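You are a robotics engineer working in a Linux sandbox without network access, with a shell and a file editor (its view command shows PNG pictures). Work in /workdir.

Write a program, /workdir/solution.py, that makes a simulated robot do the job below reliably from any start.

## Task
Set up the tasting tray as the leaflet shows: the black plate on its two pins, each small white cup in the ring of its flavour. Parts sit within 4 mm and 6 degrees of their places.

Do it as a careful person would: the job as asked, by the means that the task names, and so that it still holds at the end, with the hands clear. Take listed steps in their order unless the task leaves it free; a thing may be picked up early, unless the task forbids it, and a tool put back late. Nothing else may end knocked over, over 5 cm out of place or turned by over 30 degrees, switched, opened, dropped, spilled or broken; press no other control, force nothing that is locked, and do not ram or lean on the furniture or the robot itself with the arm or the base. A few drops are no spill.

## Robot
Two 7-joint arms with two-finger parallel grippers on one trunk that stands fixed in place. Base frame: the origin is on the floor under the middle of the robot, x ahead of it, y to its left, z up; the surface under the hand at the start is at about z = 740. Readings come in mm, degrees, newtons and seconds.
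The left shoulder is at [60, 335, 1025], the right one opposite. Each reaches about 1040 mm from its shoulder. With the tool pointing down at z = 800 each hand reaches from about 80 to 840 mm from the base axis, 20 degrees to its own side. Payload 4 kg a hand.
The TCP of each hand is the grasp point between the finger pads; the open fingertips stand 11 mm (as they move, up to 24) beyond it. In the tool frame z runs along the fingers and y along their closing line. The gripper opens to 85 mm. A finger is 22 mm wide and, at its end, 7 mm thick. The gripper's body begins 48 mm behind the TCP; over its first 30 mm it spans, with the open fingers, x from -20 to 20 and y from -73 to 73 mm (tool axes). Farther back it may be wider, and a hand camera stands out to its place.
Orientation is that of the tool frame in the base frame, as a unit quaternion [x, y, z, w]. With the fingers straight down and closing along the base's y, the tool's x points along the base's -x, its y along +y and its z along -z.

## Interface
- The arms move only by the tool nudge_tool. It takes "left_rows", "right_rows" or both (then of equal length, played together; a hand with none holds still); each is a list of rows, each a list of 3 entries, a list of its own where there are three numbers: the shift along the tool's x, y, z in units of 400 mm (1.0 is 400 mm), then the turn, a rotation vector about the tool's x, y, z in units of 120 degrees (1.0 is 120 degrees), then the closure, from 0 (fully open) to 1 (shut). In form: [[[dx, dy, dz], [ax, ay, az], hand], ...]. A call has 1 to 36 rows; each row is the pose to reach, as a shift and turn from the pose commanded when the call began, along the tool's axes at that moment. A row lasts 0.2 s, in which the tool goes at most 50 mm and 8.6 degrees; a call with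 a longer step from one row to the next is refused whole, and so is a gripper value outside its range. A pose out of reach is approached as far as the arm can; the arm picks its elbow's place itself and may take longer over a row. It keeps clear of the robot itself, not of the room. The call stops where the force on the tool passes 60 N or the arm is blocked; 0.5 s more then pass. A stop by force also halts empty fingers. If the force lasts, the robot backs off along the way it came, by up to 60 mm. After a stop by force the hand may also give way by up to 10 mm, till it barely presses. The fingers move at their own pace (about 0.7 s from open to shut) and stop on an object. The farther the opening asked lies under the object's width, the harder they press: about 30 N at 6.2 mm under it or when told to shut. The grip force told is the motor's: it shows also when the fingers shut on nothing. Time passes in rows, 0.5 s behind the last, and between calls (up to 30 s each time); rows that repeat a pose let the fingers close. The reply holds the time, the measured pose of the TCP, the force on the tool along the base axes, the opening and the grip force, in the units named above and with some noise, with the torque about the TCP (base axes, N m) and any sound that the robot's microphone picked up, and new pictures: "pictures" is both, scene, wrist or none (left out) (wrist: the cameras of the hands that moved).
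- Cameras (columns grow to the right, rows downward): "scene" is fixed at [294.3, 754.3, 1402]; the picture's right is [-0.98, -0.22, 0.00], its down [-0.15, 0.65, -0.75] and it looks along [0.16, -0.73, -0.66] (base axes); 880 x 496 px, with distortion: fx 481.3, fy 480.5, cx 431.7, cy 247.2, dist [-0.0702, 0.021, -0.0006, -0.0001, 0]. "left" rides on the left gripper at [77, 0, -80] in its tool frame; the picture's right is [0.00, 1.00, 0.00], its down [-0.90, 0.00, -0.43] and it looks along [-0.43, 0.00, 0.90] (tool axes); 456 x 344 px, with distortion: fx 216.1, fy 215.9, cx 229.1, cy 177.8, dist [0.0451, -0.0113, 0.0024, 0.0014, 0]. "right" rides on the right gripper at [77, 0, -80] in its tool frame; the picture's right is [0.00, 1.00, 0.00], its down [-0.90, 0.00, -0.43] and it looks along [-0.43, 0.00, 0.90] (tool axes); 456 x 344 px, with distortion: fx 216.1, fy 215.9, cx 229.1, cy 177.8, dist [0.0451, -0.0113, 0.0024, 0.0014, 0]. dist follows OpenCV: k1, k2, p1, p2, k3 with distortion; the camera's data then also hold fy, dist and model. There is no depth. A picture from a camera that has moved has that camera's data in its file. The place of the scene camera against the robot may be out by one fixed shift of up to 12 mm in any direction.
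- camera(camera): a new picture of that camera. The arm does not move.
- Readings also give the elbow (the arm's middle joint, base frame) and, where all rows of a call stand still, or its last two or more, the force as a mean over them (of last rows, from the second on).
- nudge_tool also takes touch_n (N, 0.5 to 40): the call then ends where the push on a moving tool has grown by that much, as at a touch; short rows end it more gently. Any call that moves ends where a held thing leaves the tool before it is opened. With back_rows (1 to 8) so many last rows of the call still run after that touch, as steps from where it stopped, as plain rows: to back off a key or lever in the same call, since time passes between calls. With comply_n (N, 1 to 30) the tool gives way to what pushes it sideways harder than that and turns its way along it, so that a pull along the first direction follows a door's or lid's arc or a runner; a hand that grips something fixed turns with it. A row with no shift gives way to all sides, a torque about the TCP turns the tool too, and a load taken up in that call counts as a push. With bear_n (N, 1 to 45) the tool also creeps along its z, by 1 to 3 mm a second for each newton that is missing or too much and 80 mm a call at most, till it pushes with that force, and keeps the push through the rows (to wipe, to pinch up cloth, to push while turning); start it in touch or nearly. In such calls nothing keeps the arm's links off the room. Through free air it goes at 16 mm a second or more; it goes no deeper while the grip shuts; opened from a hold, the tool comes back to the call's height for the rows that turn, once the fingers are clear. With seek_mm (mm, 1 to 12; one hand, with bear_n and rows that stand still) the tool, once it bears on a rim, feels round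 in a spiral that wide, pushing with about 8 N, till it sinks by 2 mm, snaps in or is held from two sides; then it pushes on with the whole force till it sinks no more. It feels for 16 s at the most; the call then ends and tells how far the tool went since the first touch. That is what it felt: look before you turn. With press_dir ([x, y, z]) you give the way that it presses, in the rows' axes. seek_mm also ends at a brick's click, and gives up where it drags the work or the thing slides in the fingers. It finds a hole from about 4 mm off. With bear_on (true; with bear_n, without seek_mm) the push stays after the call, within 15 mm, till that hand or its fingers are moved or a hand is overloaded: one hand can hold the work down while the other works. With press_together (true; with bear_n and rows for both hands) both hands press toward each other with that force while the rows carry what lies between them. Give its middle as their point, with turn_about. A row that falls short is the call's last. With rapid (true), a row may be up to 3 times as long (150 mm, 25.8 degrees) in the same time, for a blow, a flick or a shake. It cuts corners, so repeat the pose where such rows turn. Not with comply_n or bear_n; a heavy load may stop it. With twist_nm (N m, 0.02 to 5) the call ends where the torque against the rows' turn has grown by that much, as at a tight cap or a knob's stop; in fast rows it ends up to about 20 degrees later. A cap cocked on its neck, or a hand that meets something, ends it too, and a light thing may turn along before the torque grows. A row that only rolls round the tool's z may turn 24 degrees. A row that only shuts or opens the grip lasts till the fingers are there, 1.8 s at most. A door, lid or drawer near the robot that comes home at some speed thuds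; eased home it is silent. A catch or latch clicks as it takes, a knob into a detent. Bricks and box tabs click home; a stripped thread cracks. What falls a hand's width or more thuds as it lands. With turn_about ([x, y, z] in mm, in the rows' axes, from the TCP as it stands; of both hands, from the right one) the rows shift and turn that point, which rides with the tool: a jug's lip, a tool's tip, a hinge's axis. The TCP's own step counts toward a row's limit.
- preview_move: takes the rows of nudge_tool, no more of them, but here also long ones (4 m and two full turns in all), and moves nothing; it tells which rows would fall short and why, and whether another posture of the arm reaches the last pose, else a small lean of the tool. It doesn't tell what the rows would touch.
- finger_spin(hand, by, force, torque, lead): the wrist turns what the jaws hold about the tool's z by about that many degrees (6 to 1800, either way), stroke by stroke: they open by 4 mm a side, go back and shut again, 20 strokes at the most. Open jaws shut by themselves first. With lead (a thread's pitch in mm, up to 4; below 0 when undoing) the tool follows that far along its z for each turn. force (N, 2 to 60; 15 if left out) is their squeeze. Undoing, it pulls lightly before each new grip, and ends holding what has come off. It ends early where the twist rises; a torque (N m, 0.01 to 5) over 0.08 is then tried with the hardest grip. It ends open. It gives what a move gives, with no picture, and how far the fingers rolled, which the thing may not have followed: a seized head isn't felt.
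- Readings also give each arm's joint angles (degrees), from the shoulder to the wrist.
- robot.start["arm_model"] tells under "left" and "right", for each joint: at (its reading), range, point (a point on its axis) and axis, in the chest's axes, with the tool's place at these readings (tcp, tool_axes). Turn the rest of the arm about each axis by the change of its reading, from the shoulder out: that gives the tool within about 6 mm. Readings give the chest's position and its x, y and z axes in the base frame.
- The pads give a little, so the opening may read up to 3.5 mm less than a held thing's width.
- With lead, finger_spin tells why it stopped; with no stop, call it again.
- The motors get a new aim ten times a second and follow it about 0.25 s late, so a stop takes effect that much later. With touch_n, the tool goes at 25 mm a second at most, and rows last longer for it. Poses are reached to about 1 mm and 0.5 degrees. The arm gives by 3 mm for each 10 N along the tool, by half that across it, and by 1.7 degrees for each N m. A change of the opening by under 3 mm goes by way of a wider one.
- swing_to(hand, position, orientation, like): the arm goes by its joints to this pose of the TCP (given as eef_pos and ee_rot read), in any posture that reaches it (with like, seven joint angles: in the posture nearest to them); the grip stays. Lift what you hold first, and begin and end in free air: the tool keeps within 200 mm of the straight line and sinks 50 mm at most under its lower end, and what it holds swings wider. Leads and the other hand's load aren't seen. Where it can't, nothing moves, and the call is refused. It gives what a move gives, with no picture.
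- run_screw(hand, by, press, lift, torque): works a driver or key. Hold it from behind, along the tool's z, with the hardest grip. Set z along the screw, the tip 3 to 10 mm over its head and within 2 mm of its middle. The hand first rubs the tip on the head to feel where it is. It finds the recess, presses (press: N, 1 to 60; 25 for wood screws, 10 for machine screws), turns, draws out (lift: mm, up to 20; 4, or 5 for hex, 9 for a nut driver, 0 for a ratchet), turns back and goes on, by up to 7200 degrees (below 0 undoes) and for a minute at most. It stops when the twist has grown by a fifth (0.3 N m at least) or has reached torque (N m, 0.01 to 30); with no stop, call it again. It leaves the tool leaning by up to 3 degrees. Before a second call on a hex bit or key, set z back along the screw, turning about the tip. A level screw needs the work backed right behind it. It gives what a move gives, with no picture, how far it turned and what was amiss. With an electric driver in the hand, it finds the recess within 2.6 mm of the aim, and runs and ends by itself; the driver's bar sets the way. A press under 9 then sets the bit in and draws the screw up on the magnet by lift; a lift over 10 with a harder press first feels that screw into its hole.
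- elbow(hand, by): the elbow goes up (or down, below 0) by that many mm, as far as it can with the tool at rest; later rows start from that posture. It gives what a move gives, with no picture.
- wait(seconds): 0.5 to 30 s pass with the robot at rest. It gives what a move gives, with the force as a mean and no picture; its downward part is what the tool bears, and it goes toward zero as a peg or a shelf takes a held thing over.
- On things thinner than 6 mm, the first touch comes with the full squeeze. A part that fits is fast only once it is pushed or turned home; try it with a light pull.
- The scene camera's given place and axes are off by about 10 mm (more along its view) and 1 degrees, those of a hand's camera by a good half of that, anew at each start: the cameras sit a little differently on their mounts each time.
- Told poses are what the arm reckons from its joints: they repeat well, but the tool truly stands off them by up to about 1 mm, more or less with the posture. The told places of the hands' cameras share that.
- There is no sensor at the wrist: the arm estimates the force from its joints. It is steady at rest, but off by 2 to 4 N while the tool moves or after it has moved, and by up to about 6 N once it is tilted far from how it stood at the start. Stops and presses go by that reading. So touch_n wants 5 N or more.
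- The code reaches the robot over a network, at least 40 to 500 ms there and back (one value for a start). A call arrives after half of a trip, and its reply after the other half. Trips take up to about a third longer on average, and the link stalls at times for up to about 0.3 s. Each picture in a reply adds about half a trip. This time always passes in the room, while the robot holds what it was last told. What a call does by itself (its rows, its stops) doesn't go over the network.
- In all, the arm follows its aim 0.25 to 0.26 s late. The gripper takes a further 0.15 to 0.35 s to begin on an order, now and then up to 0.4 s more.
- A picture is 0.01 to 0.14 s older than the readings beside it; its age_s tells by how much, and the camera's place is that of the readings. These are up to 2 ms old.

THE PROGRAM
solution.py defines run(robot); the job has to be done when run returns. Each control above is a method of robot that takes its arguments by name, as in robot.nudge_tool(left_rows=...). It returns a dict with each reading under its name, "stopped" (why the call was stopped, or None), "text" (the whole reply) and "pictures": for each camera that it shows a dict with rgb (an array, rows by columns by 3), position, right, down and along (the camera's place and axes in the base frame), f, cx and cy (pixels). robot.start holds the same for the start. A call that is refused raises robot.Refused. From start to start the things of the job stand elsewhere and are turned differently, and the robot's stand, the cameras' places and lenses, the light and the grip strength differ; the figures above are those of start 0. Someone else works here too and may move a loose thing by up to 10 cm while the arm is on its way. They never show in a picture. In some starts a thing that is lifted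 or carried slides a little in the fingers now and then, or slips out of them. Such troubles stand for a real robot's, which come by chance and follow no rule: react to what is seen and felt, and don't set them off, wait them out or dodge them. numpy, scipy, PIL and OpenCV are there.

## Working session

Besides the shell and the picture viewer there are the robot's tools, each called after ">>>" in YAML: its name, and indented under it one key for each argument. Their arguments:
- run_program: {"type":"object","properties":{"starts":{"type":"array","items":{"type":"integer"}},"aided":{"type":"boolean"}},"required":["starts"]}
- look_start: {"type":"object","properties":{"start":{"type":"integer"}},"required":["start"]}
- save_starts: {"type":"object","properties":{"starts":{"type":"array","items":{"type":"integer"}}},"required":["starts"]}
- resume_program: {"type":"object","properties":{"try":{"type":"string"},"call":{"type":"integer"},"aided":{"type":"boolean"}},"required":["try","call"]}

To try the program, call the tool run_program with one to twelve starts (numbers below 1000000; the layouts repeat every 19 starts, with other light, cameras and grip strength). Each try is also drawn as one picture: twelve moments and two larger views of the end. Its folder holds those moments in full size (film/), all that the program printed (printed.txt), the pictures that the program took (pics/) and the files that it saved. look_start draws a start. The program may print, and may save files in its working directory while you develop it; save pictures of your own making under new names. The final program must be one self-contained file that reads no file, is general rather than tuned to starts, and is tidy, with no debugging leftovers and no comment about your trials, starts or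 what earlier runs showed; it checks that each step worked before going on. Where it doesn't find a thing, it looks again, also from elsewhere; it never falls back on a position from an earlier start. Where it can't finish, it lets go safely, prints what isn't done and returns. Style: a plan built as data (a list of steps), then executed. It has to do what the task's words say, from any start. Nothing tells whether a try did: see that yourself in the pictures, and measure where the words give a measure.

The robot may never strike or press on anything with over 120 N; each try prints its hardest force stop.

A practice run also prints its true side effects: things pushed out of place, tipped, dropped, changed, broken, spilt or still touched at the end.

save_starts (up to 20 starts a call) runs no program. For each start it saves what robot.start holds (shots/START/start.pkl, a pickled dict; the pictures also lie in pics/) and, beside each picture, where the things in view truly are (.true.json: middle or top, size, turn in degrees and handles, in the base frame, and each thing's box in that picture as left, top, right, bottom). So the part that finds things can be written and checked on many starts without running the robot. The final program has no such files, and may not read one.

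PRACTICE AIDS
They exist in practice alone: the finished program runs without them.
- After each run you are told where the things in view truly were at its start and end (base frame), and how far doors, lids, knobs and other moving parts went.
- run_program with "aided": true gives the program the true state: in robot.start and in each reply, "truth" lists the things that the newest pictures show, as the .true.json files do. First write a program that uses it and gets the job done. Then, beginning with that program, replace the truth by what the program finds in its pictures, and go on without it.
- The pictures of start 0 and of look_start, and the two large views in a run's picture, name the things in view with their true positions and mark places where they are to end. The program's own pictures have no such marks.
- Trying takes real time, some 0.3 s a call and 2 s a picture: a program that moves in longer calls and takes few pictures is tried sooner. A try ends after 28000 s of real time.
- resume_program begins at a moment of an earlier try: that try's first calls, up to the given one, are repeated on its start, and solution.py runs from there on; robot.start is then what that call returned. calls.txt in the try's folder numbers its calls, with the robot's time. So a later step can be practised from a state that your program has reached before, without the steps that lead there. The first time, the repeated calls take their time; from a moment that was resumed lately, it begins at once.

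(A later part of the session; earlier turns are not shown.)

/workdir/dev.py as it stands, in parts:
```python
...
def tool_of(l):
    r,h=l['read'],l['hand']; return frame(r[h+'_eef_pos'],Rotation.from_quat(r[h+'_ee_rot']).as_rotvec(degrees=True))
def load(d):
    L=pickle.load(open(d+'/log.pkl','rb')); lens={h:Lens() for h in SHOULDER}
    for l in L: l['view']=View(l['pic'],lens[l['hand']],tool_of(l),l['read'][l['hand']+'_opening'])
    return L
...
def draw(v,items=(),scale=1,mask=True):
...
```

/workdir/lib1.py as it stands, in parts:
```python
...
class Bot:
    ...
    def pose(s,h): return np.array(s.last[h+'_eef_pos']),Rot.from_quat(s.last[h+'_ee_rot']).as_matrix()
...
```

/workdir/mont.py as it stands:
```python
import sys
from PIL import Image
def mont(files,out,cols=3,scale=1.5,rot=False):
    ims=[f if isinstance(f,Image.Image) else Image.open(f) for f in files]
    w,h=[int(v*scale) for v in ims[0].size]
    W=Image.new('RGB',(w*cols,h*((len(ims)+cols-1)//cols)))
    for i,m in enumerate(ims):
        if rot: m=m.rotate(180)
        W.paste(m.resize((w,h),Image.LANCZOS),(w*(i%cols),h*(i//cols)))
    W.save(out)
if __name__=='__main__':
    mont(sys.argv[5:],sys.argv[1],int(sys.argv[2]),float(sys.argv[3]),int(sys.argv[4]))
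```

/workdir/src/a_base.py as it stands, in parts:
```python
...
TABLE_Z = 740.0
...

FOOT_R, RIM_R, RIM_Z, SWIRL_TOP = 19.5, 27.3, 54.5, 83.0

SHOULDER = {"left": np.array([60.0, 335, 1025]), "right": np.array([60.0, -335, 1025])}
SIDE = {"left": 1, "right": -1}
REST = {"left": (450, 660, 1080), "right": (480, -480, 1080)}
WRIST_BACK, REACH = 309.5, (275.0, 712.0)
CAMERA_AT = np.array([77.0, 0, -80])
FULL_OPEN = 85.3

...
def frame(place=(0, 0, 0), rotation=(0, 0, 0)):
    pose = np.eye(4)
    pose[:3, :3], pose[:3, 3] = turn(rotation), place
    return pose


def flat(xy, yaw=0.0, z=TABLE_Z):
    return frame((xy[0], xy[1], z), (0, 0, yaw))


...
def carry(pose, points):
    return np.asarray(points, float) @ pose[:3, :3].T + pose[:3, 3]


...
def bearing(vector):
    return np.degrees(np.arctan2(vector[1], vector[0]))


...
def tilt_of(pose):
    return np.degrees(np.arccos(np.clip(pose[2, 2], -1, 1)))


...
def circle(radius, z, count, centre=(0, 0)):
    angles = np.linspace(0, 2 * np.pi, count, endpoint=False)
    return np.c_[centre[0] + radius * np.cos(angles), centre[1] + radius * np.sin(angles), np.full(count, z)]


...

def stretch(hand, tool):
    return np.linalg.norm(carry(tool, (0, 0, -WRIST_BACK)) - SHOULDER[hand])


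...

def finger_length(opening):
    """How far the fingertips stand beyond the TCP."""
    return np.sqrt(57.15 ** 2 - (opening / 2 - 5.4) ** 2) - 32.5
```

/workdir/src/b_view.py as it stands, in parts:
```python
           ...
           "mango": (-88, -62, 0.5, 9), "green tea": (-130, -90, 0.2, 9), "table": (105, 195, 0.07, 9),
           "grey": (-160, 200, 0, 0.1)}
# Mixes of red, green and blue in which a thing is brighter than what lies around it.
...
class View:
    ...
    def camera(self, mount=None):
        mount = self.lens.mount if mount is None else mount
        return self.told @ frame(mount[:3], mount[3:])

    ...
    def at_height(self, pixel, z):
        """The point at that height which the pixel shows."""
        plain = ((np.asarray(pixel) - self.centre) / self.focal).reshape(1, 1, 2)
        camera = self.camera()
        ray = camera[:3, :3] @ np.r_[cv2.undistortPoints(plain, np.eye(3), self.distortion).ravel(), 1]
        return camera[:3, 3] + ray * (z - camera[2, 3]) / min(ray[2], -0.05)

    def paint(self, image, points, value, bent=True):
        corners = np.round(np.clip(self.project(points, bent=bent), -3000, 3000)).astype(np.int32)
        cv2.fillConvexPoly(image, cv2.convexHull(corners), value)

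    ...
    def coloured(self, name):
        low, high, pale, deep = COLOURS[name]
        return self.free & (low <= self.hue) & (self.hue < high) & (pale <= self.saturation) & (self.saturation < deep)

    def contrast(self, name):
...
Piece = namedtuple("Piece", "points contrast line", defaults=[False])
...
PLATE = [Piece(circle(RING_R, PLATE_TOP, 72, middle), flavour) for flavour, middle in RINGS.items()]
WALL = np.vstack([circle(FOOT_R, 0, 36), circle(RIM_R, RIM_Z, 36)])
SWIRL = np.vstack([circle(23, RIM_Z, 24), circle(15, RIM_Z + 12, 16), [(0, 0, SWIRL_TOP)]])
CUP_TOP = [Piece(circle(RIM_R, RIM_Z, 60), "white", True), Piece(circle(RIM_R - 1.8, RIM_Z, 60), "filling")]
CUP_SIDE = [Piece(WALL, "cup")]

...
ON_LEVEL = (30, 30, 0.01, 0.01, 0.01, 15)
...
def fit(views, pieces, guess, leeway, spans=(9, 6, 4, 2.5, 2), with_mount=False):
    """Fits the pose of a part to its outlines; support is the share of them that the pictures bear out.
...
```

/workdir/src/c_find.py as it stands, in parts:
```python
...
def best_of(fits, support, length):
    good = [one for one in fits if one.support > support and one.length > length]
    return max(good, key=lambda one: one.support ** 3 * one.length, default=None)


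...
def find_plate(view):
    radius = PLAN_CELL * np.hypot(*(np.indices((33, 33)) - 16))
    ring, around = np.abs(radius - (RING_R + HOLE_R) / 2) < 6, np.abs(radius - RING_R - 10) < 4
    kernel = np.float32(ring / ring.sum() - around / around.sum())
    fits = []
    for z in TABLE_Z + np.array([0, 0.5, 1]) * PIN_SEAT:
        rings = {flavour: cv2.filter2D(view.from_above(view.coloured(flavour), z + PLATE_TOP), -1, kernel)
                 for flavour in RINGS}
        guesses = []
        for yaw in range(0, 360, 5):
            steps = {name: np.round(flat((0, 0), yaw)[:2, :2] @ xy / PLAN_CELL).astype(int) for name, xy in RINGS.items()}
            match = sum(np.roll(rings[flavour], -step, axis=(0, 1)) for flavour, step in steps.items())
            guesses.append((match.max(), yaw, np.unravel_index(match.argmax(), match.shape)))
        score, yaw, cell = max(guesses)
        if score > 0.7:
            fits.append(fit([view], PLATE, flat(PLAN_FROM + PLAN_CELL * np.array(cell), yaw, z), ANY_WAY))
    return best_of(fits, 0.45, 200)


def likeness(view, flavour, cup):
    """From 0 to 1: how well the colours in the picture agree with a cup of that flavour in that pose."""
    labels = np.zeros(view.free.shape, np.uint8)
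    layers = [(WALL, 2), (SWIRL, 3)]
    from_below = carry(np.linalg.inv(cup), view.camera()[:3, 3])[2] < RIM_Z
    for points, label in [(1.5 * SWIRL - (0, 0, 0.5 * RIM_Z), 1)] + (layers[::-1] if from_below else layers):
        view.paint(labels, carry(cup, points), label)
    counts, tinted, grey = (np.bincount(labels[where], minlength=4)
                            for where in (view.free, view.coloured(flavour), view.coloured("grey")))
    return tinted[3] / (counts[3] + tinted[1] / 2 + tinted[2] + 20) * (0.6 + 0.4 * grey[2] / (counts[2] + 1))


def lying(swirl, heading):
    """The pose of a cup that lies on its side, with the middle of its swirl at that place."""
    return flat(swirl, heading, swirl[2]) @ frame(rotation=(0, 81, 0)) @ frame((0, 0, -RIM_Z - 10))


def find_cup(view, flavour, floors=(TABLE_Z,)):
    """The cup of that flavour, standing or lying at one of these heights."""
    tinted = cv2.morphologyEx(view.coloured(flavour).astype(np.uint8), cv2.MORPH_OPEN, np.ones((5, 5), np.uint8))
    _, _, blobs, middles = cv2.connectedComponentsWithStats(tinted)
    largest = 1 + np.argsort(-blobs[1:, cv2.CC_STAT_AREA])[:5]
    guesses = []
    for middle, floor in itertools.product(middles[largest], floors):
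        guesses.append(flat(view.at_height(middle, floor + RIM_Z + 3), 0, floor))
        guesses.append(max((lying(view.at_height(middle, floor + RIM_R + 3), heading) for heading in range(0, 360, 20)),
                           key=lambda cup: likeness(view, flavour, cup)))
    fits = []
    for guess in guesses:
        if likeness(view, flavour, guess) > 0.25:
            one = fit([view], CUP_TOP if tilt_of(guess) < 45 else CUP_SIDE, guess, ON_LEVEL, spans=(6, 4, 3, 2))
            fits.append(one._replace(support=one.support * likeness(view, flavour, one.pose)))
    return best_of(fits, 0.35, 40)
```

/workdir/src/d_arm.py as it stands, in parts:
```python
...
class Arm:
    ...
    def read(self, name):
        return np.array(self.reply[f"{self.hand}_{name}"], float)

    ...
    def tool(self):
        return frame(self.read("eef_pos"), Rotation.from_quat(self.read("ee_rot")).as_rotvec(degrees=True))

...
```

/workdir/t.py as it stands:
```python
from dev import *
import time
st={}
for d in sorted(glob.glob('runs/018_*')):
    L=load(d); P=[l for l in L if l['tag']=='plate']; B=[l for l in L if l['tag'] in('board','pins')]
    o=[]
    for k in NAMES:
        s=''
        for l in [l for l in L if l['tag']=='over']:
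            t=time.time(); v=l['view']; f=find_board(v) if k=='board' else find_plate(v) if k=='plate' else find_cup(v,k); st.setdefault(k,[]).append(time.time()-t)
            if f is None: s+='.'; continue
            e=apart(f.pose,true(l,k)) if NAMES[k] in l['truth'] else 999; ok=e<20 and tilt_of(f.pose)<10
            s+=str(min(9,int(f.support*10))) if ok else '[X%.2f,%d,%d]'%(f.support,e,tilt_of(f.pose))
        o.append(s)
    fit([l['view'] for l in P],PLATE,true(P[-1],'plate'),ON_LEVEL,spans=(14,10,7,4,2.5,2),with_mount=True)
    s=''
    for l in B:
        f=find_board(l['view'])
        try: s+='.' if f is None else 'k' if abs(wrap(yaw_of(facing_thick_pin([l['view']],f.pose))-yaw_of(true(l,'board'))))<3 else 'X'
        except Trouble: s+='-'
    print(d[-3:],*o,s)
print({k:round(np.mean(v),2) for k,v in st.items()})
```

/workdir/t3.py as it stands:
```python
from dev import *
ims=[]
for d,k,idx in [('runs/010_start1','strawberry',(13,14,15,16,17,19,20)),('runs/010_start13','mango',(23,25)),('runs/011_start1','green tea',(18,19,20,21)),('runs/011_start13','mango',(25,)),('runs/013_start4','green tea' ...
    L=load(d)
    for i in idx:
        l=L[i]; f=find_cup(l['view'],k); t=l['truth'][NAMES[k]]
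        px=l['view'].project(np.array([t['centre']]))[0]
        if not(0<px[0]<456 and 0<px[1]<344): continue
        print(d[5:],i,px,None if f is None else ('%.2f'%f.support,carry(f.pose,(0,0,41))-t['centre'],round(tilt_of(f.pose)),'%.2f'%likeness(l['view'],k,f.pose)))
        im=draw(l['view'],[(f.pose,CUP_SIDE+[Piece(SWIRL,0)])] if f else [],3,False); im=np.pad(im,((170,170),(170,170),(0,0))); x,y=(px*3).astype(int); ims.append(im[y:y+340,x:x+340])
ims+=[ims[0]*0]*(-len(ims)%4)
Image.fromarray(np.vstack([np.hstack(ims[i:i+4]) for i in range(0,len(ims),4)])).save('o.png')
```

View /workdir/o.png

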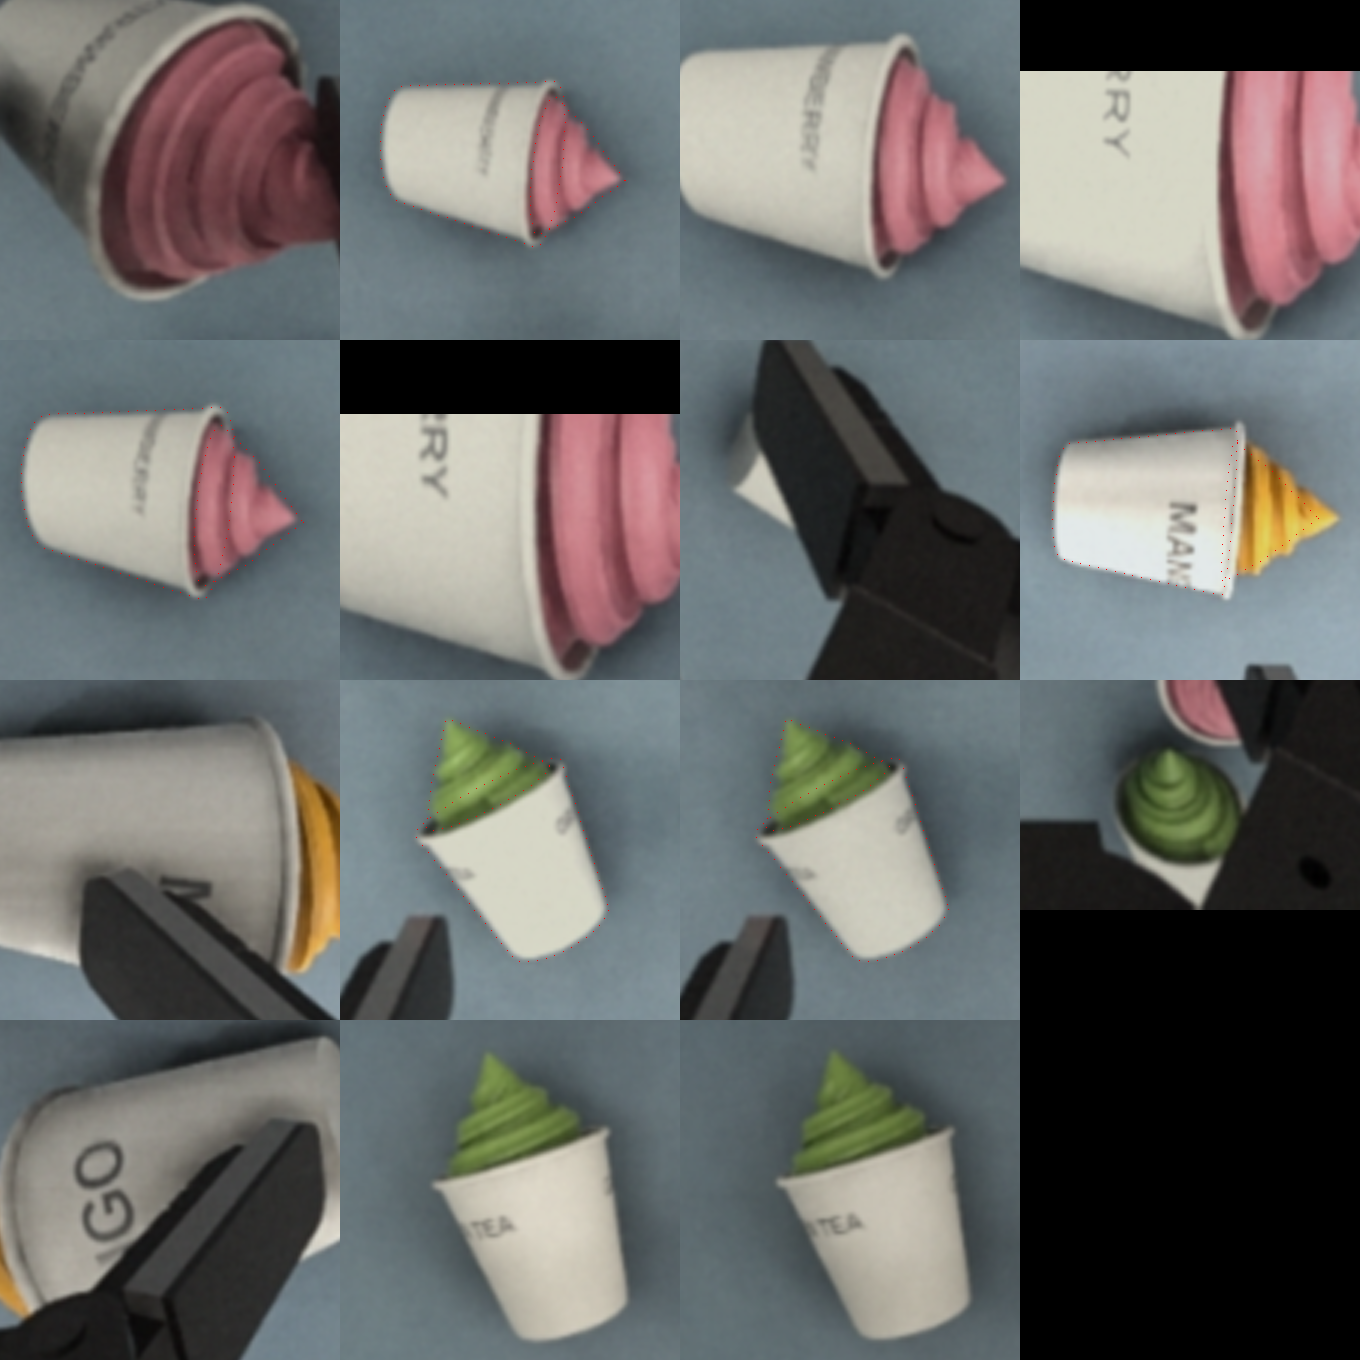

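```bash
cd /workdir && python3 - <<'E'
s=open('src/b_view.py').read()
s=s.replace('''CUP_SIDE = [Piece(WALL, "cup")]''','''CUP_SIDE = [Piece(np.vstack([WALL, SWIRL]), "cup")]''')
s=s.replace("circle(FOOT_R, 0, 36), circle(RIM_R, RIM_Z, 36)","circle(FOOT_R, 0, 36), circle(RIM_R - 0.5, RIM_Z, 36)")
s=s.replace('''"grey": (-160, 200, 0, 0.1)''','''"pale": (-160, 200, 0, 0.2)''')
open('src/b_view.py','w').write(s)
s=open('src/c_find.py').read()
a=s.index('def likeness')
s=s[:a]+'''def likeness(view, flavour, cup):
    """From 0 to 1: how well the colours in the picture agree with a cup of that flavour in that pose."""
    around, wall, swirl = 1, 2, 3
    labels = np.zeros(view.free.shape, np.uint8)
    layers = [(WALL, wall), (SWIRL, swirl)]
    if carry(np.linalg.inv(cup), view.camera()[:3, 3])[2] < RIM_Z:
        layers.reverse()
    for points, label in [(1.5 * SWIRL - (0, 0, 0.5 * RIM_Z), around)] + layers:
        view.paint(labels, carry(cup, points), label)
    white = view.coloured("pale") & ~view.coloured("table") & (view.rgb[..., 0] > 0.55)
    counts, tinted, white = (np.bincount(labels[where], minlength=4) for where in (view.free, view.coloured(flavour), white))
    return (tinted[swirl] / (counts[swirl] + tinted[around] / 2 + tinted[wall] + 20)
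            * (1 - (counts[wall] - white[wall]) / (counts[wall] + 2 * counts[swirl] + 1)))


def lying(swirl, heading):
    """The pose of a cup that lies on its side, with the middle of its swirl at that place."""
    return flat(swirl, heading, swirl[2]) @ frame(rotation=(0, LYING_TILT, 0)) @ frame((0, 0, -RIM_Z - 9))


def fit_cup(view, flavour, guess, leeway, squeeze=1.0):
    """Fits the cup's top if the camera looks into it, else its silhouette. A grip squeezes it along its y."""
    to_camera = carry(np.linalg.inv(guess), view.camera()[:3, 3]) - (0, 0, RIM_Z)
    distance = np.linalg.norm(to_camera)
    pieces = CUP_TOP if to_camera[2] > 0.6 * distance or tilt_of(guess) < 45 else CUP_SIDE
    pieces = [piece._replace(points=piece.points * (1, squeeze, 1)) for piece in pieces]
    one = fit([view], pieces, guess, leeway, spans=(12, 9, 6, 4, 3, 2)[0 if distance < 210 else 2:])
    return one._replace(support=one.support * likeness(view, flavour, one.pose))


def find_cup(view, flavour, floors=(TABLE_Z,)):
    """The cup of that flavour, standing or lying at one of these heights."""
    tinted = cv2.morphologyEx(view.coloured(flavour).astype(np.uint8), cv2.MORPH_OPEN, np.ones((5, 5), np.uint8))
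    _, _, blobs, middles = cv2.connectedComponentsWithStats(tinted)
    largest = 1 + np.argsort(-blobs[1:, cv2.CC_STAT_AREA])[:5]
    guesses = []
    for middle, floor in itertools.product(middles[largest], floors):
        guesses.append(flat(view.at_height(middle, floor + RIM_Z + 3), 0, floor))
        guesses.append(max((lying(view.at_height(middle, floor + LYING_Z), heading) for heading in range(0, 360, 15)),
                           key=lambda cup: likeness(view, flavour, cup)))
    return best_of([fit_cup(view, flavour, guess, ON_LEVEL) for guess in guesses if likeness(view, flavour, guess) > 0.2],
                   0.35, 40)
'''
s=s.replace("return best_of(fits, 0.45, 200)","return best_of(fits, 0.6, 200)")
open('src/c_find.py','w').write(s)
s=open('src/a_base.py').read()
s=s.replace("= 19.5, 27.3, 54.5, 83.0\n","= 19.3, 27.3, 54.5, 83.0\nLYING_TILT, LYING_Z = 81.0, 29.0\n")
open('src/a_base.py','w').write(s)
E
python3 t3.py; python3 t.py
```

```text
010_start1 13 [231.59 231.83] None
010_start1 14 [212.02  89.96] ('0.82', array([ 3.33,  0.59, -0.52]), 81, '0.85')
010_start1 15 [206.49  69.41] ('0.54', array([ 2.72, -0.13, -0.52]), 81, '0.75')
010_start1 16 [193.16  33.14] ('0.46', array([ 2.97,  1.8 , -0.52]), 81, '0.85')
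010_start1 17 [209.3   83.61] ('0.74', array([ 3.06,  0.54, -0.52]), 81, '0.83')
010_start1 19 [190.01  32.32] ('0.47', array([ 3.  ,  1.8 , -0.52]), 81, '0.86')
010_start1 20 [332.38 265.13] None
010_start13 23 [259.86 160.46] None
010_start13 25 [292.31 217.48] None
011_start1 18 [202.5  176.05] ('0.73', array([ 6.9 ,  1.95, -0.52]), 81, '0.86')
011_start1 19 [202.5 176. ] ('0.71', array([ 6.86,  1.98, -0.52]), 81, '0.84')
011_start1 20 [304.37 324.16] ('0.36', array([10.09,  7.8 , -0.52]), 81, '0.71')
011_start13 25 [132.33 242.29] None
013_start4 16 [205.53 137.65] None
013_start4 17 [205.52 137.65] None
100 9.89 ..99 95.. 77.. 87.[X0.50,93,80] 88.8 kkk--k
101 9889 ..99 9.8. .8.. 87.. 88.. kkk--k
102 7.79 ..99 88.. 88.[X0.62,79,80] .7[X0.35,68,80]7 .8.. kkk--k
103 9999 ..99 8.8. ..77 77[X0.59,69,81]7 88.. kkk--k
104 9.99 ..99 .9.. 776. .7.7 8887 kkk--k
105 9898 ..99 88.. 76.. 76.. 77.. kkk--k
106 9997 ..99 8886 77.. 77.. .8.. kkk--k
107 9.98 ..99 98[X0.63,93,80]7 7.6. 7766 ..76 k-k---
109 ..99 ..9. 98.. 8777 .8.. .8.. kkk--k
110 7.9. ..99 88.. 77.. 8877 [X0.58,75,80]778 kkk--k
116 9.99 ..99 .8.. 7787 .7.8 ...8 kkk--X
118 99.9 ...9 56.. .4.. .6.. 67.. kkk--k
{'board': np.float64(0.42), 'plate': np.float64(0.64), 'chocolate': np.float64(0.34), 'strawberry': np.float64(0.36), 'green tea': np.float64(0.44), 'mango': np.float64(0.21)}
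```

```bash
cd /workdir && cat > t4.py <<'E'
from dev import *
ims=[]
for d,k,i in [('runs/013_start4','green tea',16),('runs/010_start13','mango',23)]:
    l=load(d)[i]; v=l['view']
    tinted = cv2.morphologyEx(v.coloured(k).astype(np.uint8), cv2.MORPH_OPEN, np.ones((5, 5), np.uint8))
    _, _, blobs, middles = cv2.connectedComponentsWithStats(tinted); print(blobs[1:,4],middles[1:].round().tolist(),v.lens.white)
    m=middles[1+blobs[1:,4].argmax()]
    G=[lying(v.at_height(m,769),h) for h in range(0,360,15)]; s=[likeness(v,k,g) for g in G]; print(np.array(s))
    g=G[np.argmax(s)]; f=fit_cup(v,k,g,ON_LEVEL); print(f.support,f.length)
    ims.append(np.hstack([draw(v,[(g,CUP_SIDE),(f.pose,CUP_SIDE)]),np.dstack([np.clip(v.contrast('cup')*700,0,255).astype(np.uint8)]*3)]))
Image.fromarray(np.vstack(ims)).save('o.png')
E
python3 t4.py
```

```text
[ 439 1021] [[193.0, 6.0], [205.0, 114.0]] [157.16 161.   167.18]
[0.53 0.73 0.85 0.63 0.43 0.35 0.3  0.28 0.29 0.31 0.33 0.34 0.31 0.29 0.28 0.27 0.3  0.34 0.35 0.33 0.31 0.31 0.34 0.41]
0.17667164074281203 75.0
[662] [[287.0, 161.0]] [157.16 153.   152.77]
[0.33 0.35 0.34 0.3  0.27 0.24 0.23 0.22 0.22 0.23 0.25 0.2  0.17 0.15 0.15 0.17 0.24 0.33 0.46 0.62 0.56 0.43 0.35 0.32]
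0.29136951717176235 99.0
```

View /workdir/o.png

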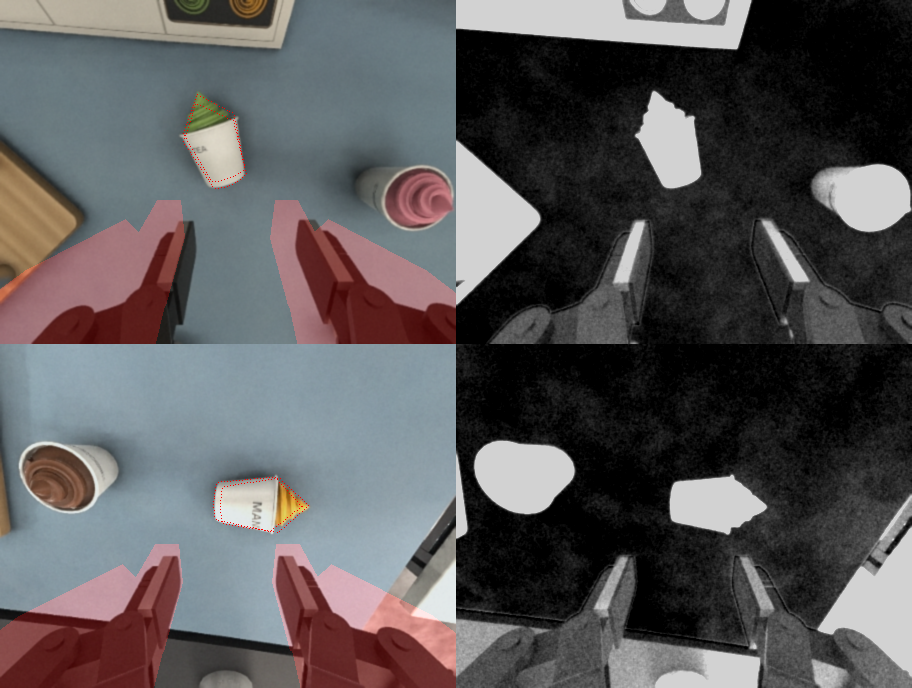

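```bash
cd /workdir && for d in runs/013_start10 runs/013_start1 runs/015_start* runs/016_start1 runs/017_start1; do echo "== $d"; grep -v '^\(None\|cup\|over\|before\|after\)' $d/out.txt | cut -c1-230 | head -9; done; ls runs/013_start10
```

```text
== runs/013_start10
G shut 0.0/29.8(2.0)
   MOVED small white chocolate cup [514.0, -99.0, 779.0] [461.0, -67.0, 779.0] 71.0 71.0 0
   MOVED small white chocolate cup [461.0, -67.0, 779.0] [429.0, -47.0, 779.0] 71.0 71.0 0
   MOVED small white chocolate cup [429.0, -47.0, 779.0] [429.0, -48.0, 879.0] 71.0 88.0 1
   MOVED small white chocolate cup [429.0, -48.0, 879.0] [349.0, -47.0, 879.0] 88.0 138.0 0
   MOVED small white chocolate cup [349.0, -47.0, 879.0] [428.0, -46.0, 879.0] 138.0 87.0 0
   MOVED small white chocolate cup [428.0, -46.0, 879.0] [428.0, -47.0, 779.0] 87.0 88.0 0
G choc 54.9/8.6(2.3) 55.2/7.7(2.0) w55.2/7.5 55.2/9.4(2.0) 54.9/9.4(1.9) up 99 t1 back 100 t0 54.9/9.9
   MOVED small white strawberry cup [439.0, -202.0, 780.0] [439.0, -202.0, 878.0] -135.0 -120.0 0
== runs/013_start1
G shut 0.0/28.2(1.7)
   MOVED small white chocolate cup [481.0, 116.0, 779.0] [481.0, 116.0, 880.0] -93.0 -76.0 0
   MOVED small white chocolate cup [481.0, 116.0, 879.0] [401.0, 116.0, 879.0] -76.0 -26.0 0
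   MOVED small white chocolate cup [401.0, 116.0, 879.0] [481.0, 116.0, 879.0] -26.0 -76.0 0
   MOVED small white chocolate cup [481.0, 116.0, 879.0] [482.0, 116.0, 779.0] -76.0 -76.0 0
G choc 55.1/12.9(2.3) 54.3/13.0(1.9) w54.3/13.1 54.3/9.3(2.4) 54.3/9.2(1.9) up 100 t0 back 100 t0 54.3/9.1
G straw 52.5/0.0(2.9)L 52.5/0.0(1.9) w52.5/0.1 52.5/0.1(1.9) 52.5/0.0(2.0) up 0 t0 back 0 t0 52.5/0.1
   MOVED small white green tea cup [623.0, -296.0, 781.0] [623.0, -356.0, 781.0] -169.0 -171.0 0
   MOVED small white green tea cup [623.0, -356.0, 781.0] [623.0, -381.0, 781.0] -171.0 -171.0 0
== runs/015_start1
G shut 0.0/28.2(1.7)
G mango 48 790 48.1/6.7(2.8) 49.1/4.5(2.0) 49.1/3.7(2.0) 48.9/5.0(2.0)
G green 47 779 49.1/9.5(3.3) 48.9/8.8(2.4) 49.7/9.7(2.5) 49.1/8.6(2.4)
G straw 46 799 48.4/11.7(2.8) 48.4/9.3(2.5) 48.1/8.8(2.4) 48.1/11.0(2.4)
G choc 51 790 53.6/10.3(2.8) 53.3/8.8(1.9) 53.6/9.4(2.0) 53.6/12.6(1.9)
== runs/015_start20
G shut 0.0/20.0(2.6)
G mango 48 790 51.4/9.7(2.5) 51.4/11.0(2.3) 51.4/10.3(1.8) 51.4/9.1(1.9)
   MOVED small white green tea cup [623.0, -296.0, 781.0] [639.0, -367.0, 781.0] -168.0 -173.0 0
   MOVED small white green tea cup [639.0, -367.0, 781.0] [644.0, -387.0, 781.0] -173.0 -173.0 0
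G green 47 779 50.8/13.0(2.5) 50.4/11.5(2.3) 51.1/12.6(1.8) 51.1/11.7(2.3)
G straw 46 799 50.0/12.8(2.5) 50.0/11.4(2.3) 49.7/11.6(2.3) 50.0/12.3(2.4)
G choc 51 790 55.3/12.6(2.0) 54.9/12.6(1.8) 54.9/12.5(1.9) 55.3/12.4(1.8)
== runs/015_start23
G shut 0.0/23.2(2.4)
G mango 48 790 51.6/12.2(2.8) 51.6/12.9(1.9) 52.1/12.7(2.4) 51.6/13.2(2.4)
   MOVED small white mango cup [536.0, -170.0, 782.0] [539.0, -168.0, 782.0] -154.0 -127.0 0
G green 47 779 51.3/14.3(2.7) 51.6/14.8(1.9) 51.3/15.3(2.4) 50.8/14.7(2.4)
G straw 46 799 49.7/11.8(2.7) 49.1/12.0(2.5) 49.7/12.3(2.4) 49.7/12.2(2.4)
G choc 51 790 54.8/12.8(2.2) 54.3/12.3(1.9) 54.3/11.0(2.0) 54.3/10.4(1.9)
== runs/015_start39
G shut 0.0/21.6(2.4)
   MOVED small white mango cup [788.0, -119.0, 782.0] [805.0, -71.0, 782.0] -151.0 -149.0 0
G mango 48 790 51.2/11.1(2.9) 51.2/10.9(2.2) 51.2/10.8(2.7) 50.8/11.4(2.6)
G green 47 779 50.8/13.6(3.3) 50.8/12.6(2.7) 50.4/14.3(2.6) 50.4/12.5(2.7)
G straw 46 799 49.2/12.9(3.4) 49.2/10.9(2.6) 49.2/12.5(2.2) 49.2/12.6(2.7)
G choc 51 790 54.4/14.0(2.9) 54.4/12.4(2.2) 54.0/12.6(2.2) 54.4/13.6(2.2)
== runs/015_start4
G shut 0.0/34.7(1.8)
G mango 48 790 51.5/12.5(2.0) 51.2/11.8(1.8) 51.2/12.8(1.9) 51.2/12.8(1.8)
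G green 47 779 50.8/14.8(2.5) 50.8/15.4(1.8) 50.8/13.3(1.8) 50.5/15.9(2.3)
   MOVED small white strawberry cup [781.0, -363.0, 780.0] [716.0, -376.0, 780.0] -161.0 -165.0 0
   MOVED small white strawberry cup [716.0, -376.0, 780.0] [711.0, -377.0, 780.0] -165.0 -164.0 0
G straw 46 799 49.2/13.6(2.5) 49.2/11.5(1.8) 49.2/12.8(1.8) 49.2/12.8(1.8)
G choc 51 790 54.5/12.7(2.5) 54.5/11.8(1.8) 54.0/11.6(1.8) 54.0/12.5(1.8)
== runs/016_start1
G mango 85 52.5/1.7(2.9) 52.5/0.1(2.9) 52.5/0.1(2.4) 52.5/0.0(2.3) 52.5/0.0(2.3) 52.5/0.1(2.4)
G green 57 53.3/6.9(2.3) 52.8/5.9(2.4) 52.8/8.1(3.1) 51.2/0.0(2.9)L8  51.2/0.3(2.3) 51.2/0.5(2.4)
G straw 85 52.0/0.9(2.7)L8  52.0/0.0(2.4) 52.0/0.0(2.3) 52.0/0.1(2.3) 52.0/0.0(2.3) 52.0/0.0(2.4)
== runs/017_start1
G mango 75 53.6/0.0(2.7)L10
G green 75 52.0/0.0(2.6)L10
G straw 75 52.8/5.1(4.7) 52.5/0.1(2.6)L10
calls.txt
film
film.png
log.pkl
out.txt
pics
printed.txt
solution.py
```

```bash
cd /workdir && python3 - <<'E'
s=open('src/a_base.py').read()
s=s.replace('''SIDE = {"left": 1, "right": -1}
''','''SIDE = {"left": 1, "right": -1}
''')
s=s.replace("WRIST_BACK, REACH = 309.5, (275.0, 712.0)","UPPER_ARM, FOREARM, WRIST_BACK, REACH = 421.0, 314.0, 309.5, (275.0, 712.0)")
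s=s.replace("FULL_OPEN = 85.3","FULL_OPEN, AJAR = 85.3, 76.0")
a=s.index('def stretch('); b=s.index('def finger_length')
s=s[:a]+'''def posture(hand, tool):
    """The distance from shoulder to wrist, the wrist's bend and its twist, with the elbow up."""
    to_wrist = carry(tool, (0, 0, -WRIST_BACK)) - SHOULDER[hand]
    stretch = np.linalg.norm(to_wrist)
    dip = np.arccos(np.clip((stretch ** 2 + FOREARM ** 2 - UPPER_ARM ** 2) / (2 * stretch * FOREARM), -1, 1))
    pitch = np.arcsin(to_wrist[2] / stretch) - dip
    forearm = np.r_[np.cos(pitch) * to_wrist[:2] / np.linalg.norm(to_wrist[:2]), np.sin(pitch)] @ tool[:3, :3]
    return stretch, np.degrees(np.arccos(forearm[2])), bearing(forearm)


def strain(hand, tool):
    """How awkward the pose is for that arm; infinite if the arm cannot take it."""
    stretch, bend, twist = posture(hand, tool)
    if REACH[0] < stretch < REACH[1] and 15 < bend < 112 and abs(twist) < 150:
        return ((stretch - 500) / 220) ** 4 + ((bend - 60) / 45) ** 4 + (twist / 130) ** 2
    return np.inf


'''+s[b:]
open('src/a_base.py','w').write(s)
E
cat > t4.py <<'E'
from dev import *
rows=[]
for d in sorted(glob.glob('runs/018_*'))[:4]+['runs/004_start0']:
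    for l in pickle.load(open(d+'/log.pkl','rb')):
        j=l['read'][l['hand']+'_joint angles']; p=posture(l['hand'],tool_of(l))
        rows.append((SIDE[l['hand']],*p,j[5],j[6],j[2],j[4]))
r=np.array(rows); print(r[::7].round())
E
python3 t4.py
```

```text
[[  -1.  519.   69.  -28.   69.  -30.  -16.    8.]
 [   1.  627.   76.   -2.   76.   -3.  -14.    8.]
 [   1.  383.   28.   44.   27.  -38.    6.    8.]
 [  -1.  307.   25.   -1.   26.  -11.  -26.   11.]
 [   1.  589.   67.  108.   66.  -99.   16.    1.]
 [  -1.  648.   79.  -18.   80.  -22.  -13.   11.]
 [   1.  421.   33.   -0.   33.   -6.  -10.    7.]
 [   1.  532.   68.   17.   68.  -19.   -5.   -2.]
 [   1.  489.   66.   -2.   66.    2.  -13.    1.]
 [   1.  573.   65. -109.   66.   85.  -44.   20.]
 [   1.  628.   76.   -2.   76.   -2.  -11.    6.]
 [   1.  510.   58. -116.   57.   92.  -39.   11.]
 [   1.  486.   46.  -65.   52.   36.  -41.   34.]
 [  -1.  423.   16.   -0.   20.  -36.  -21.   40.]
 [  -1.  515.   34.    0.   39.  -29.  -34.   37.]
 [   1.  618.   53.    1.   55.  -14.  -25.   24.]]
```

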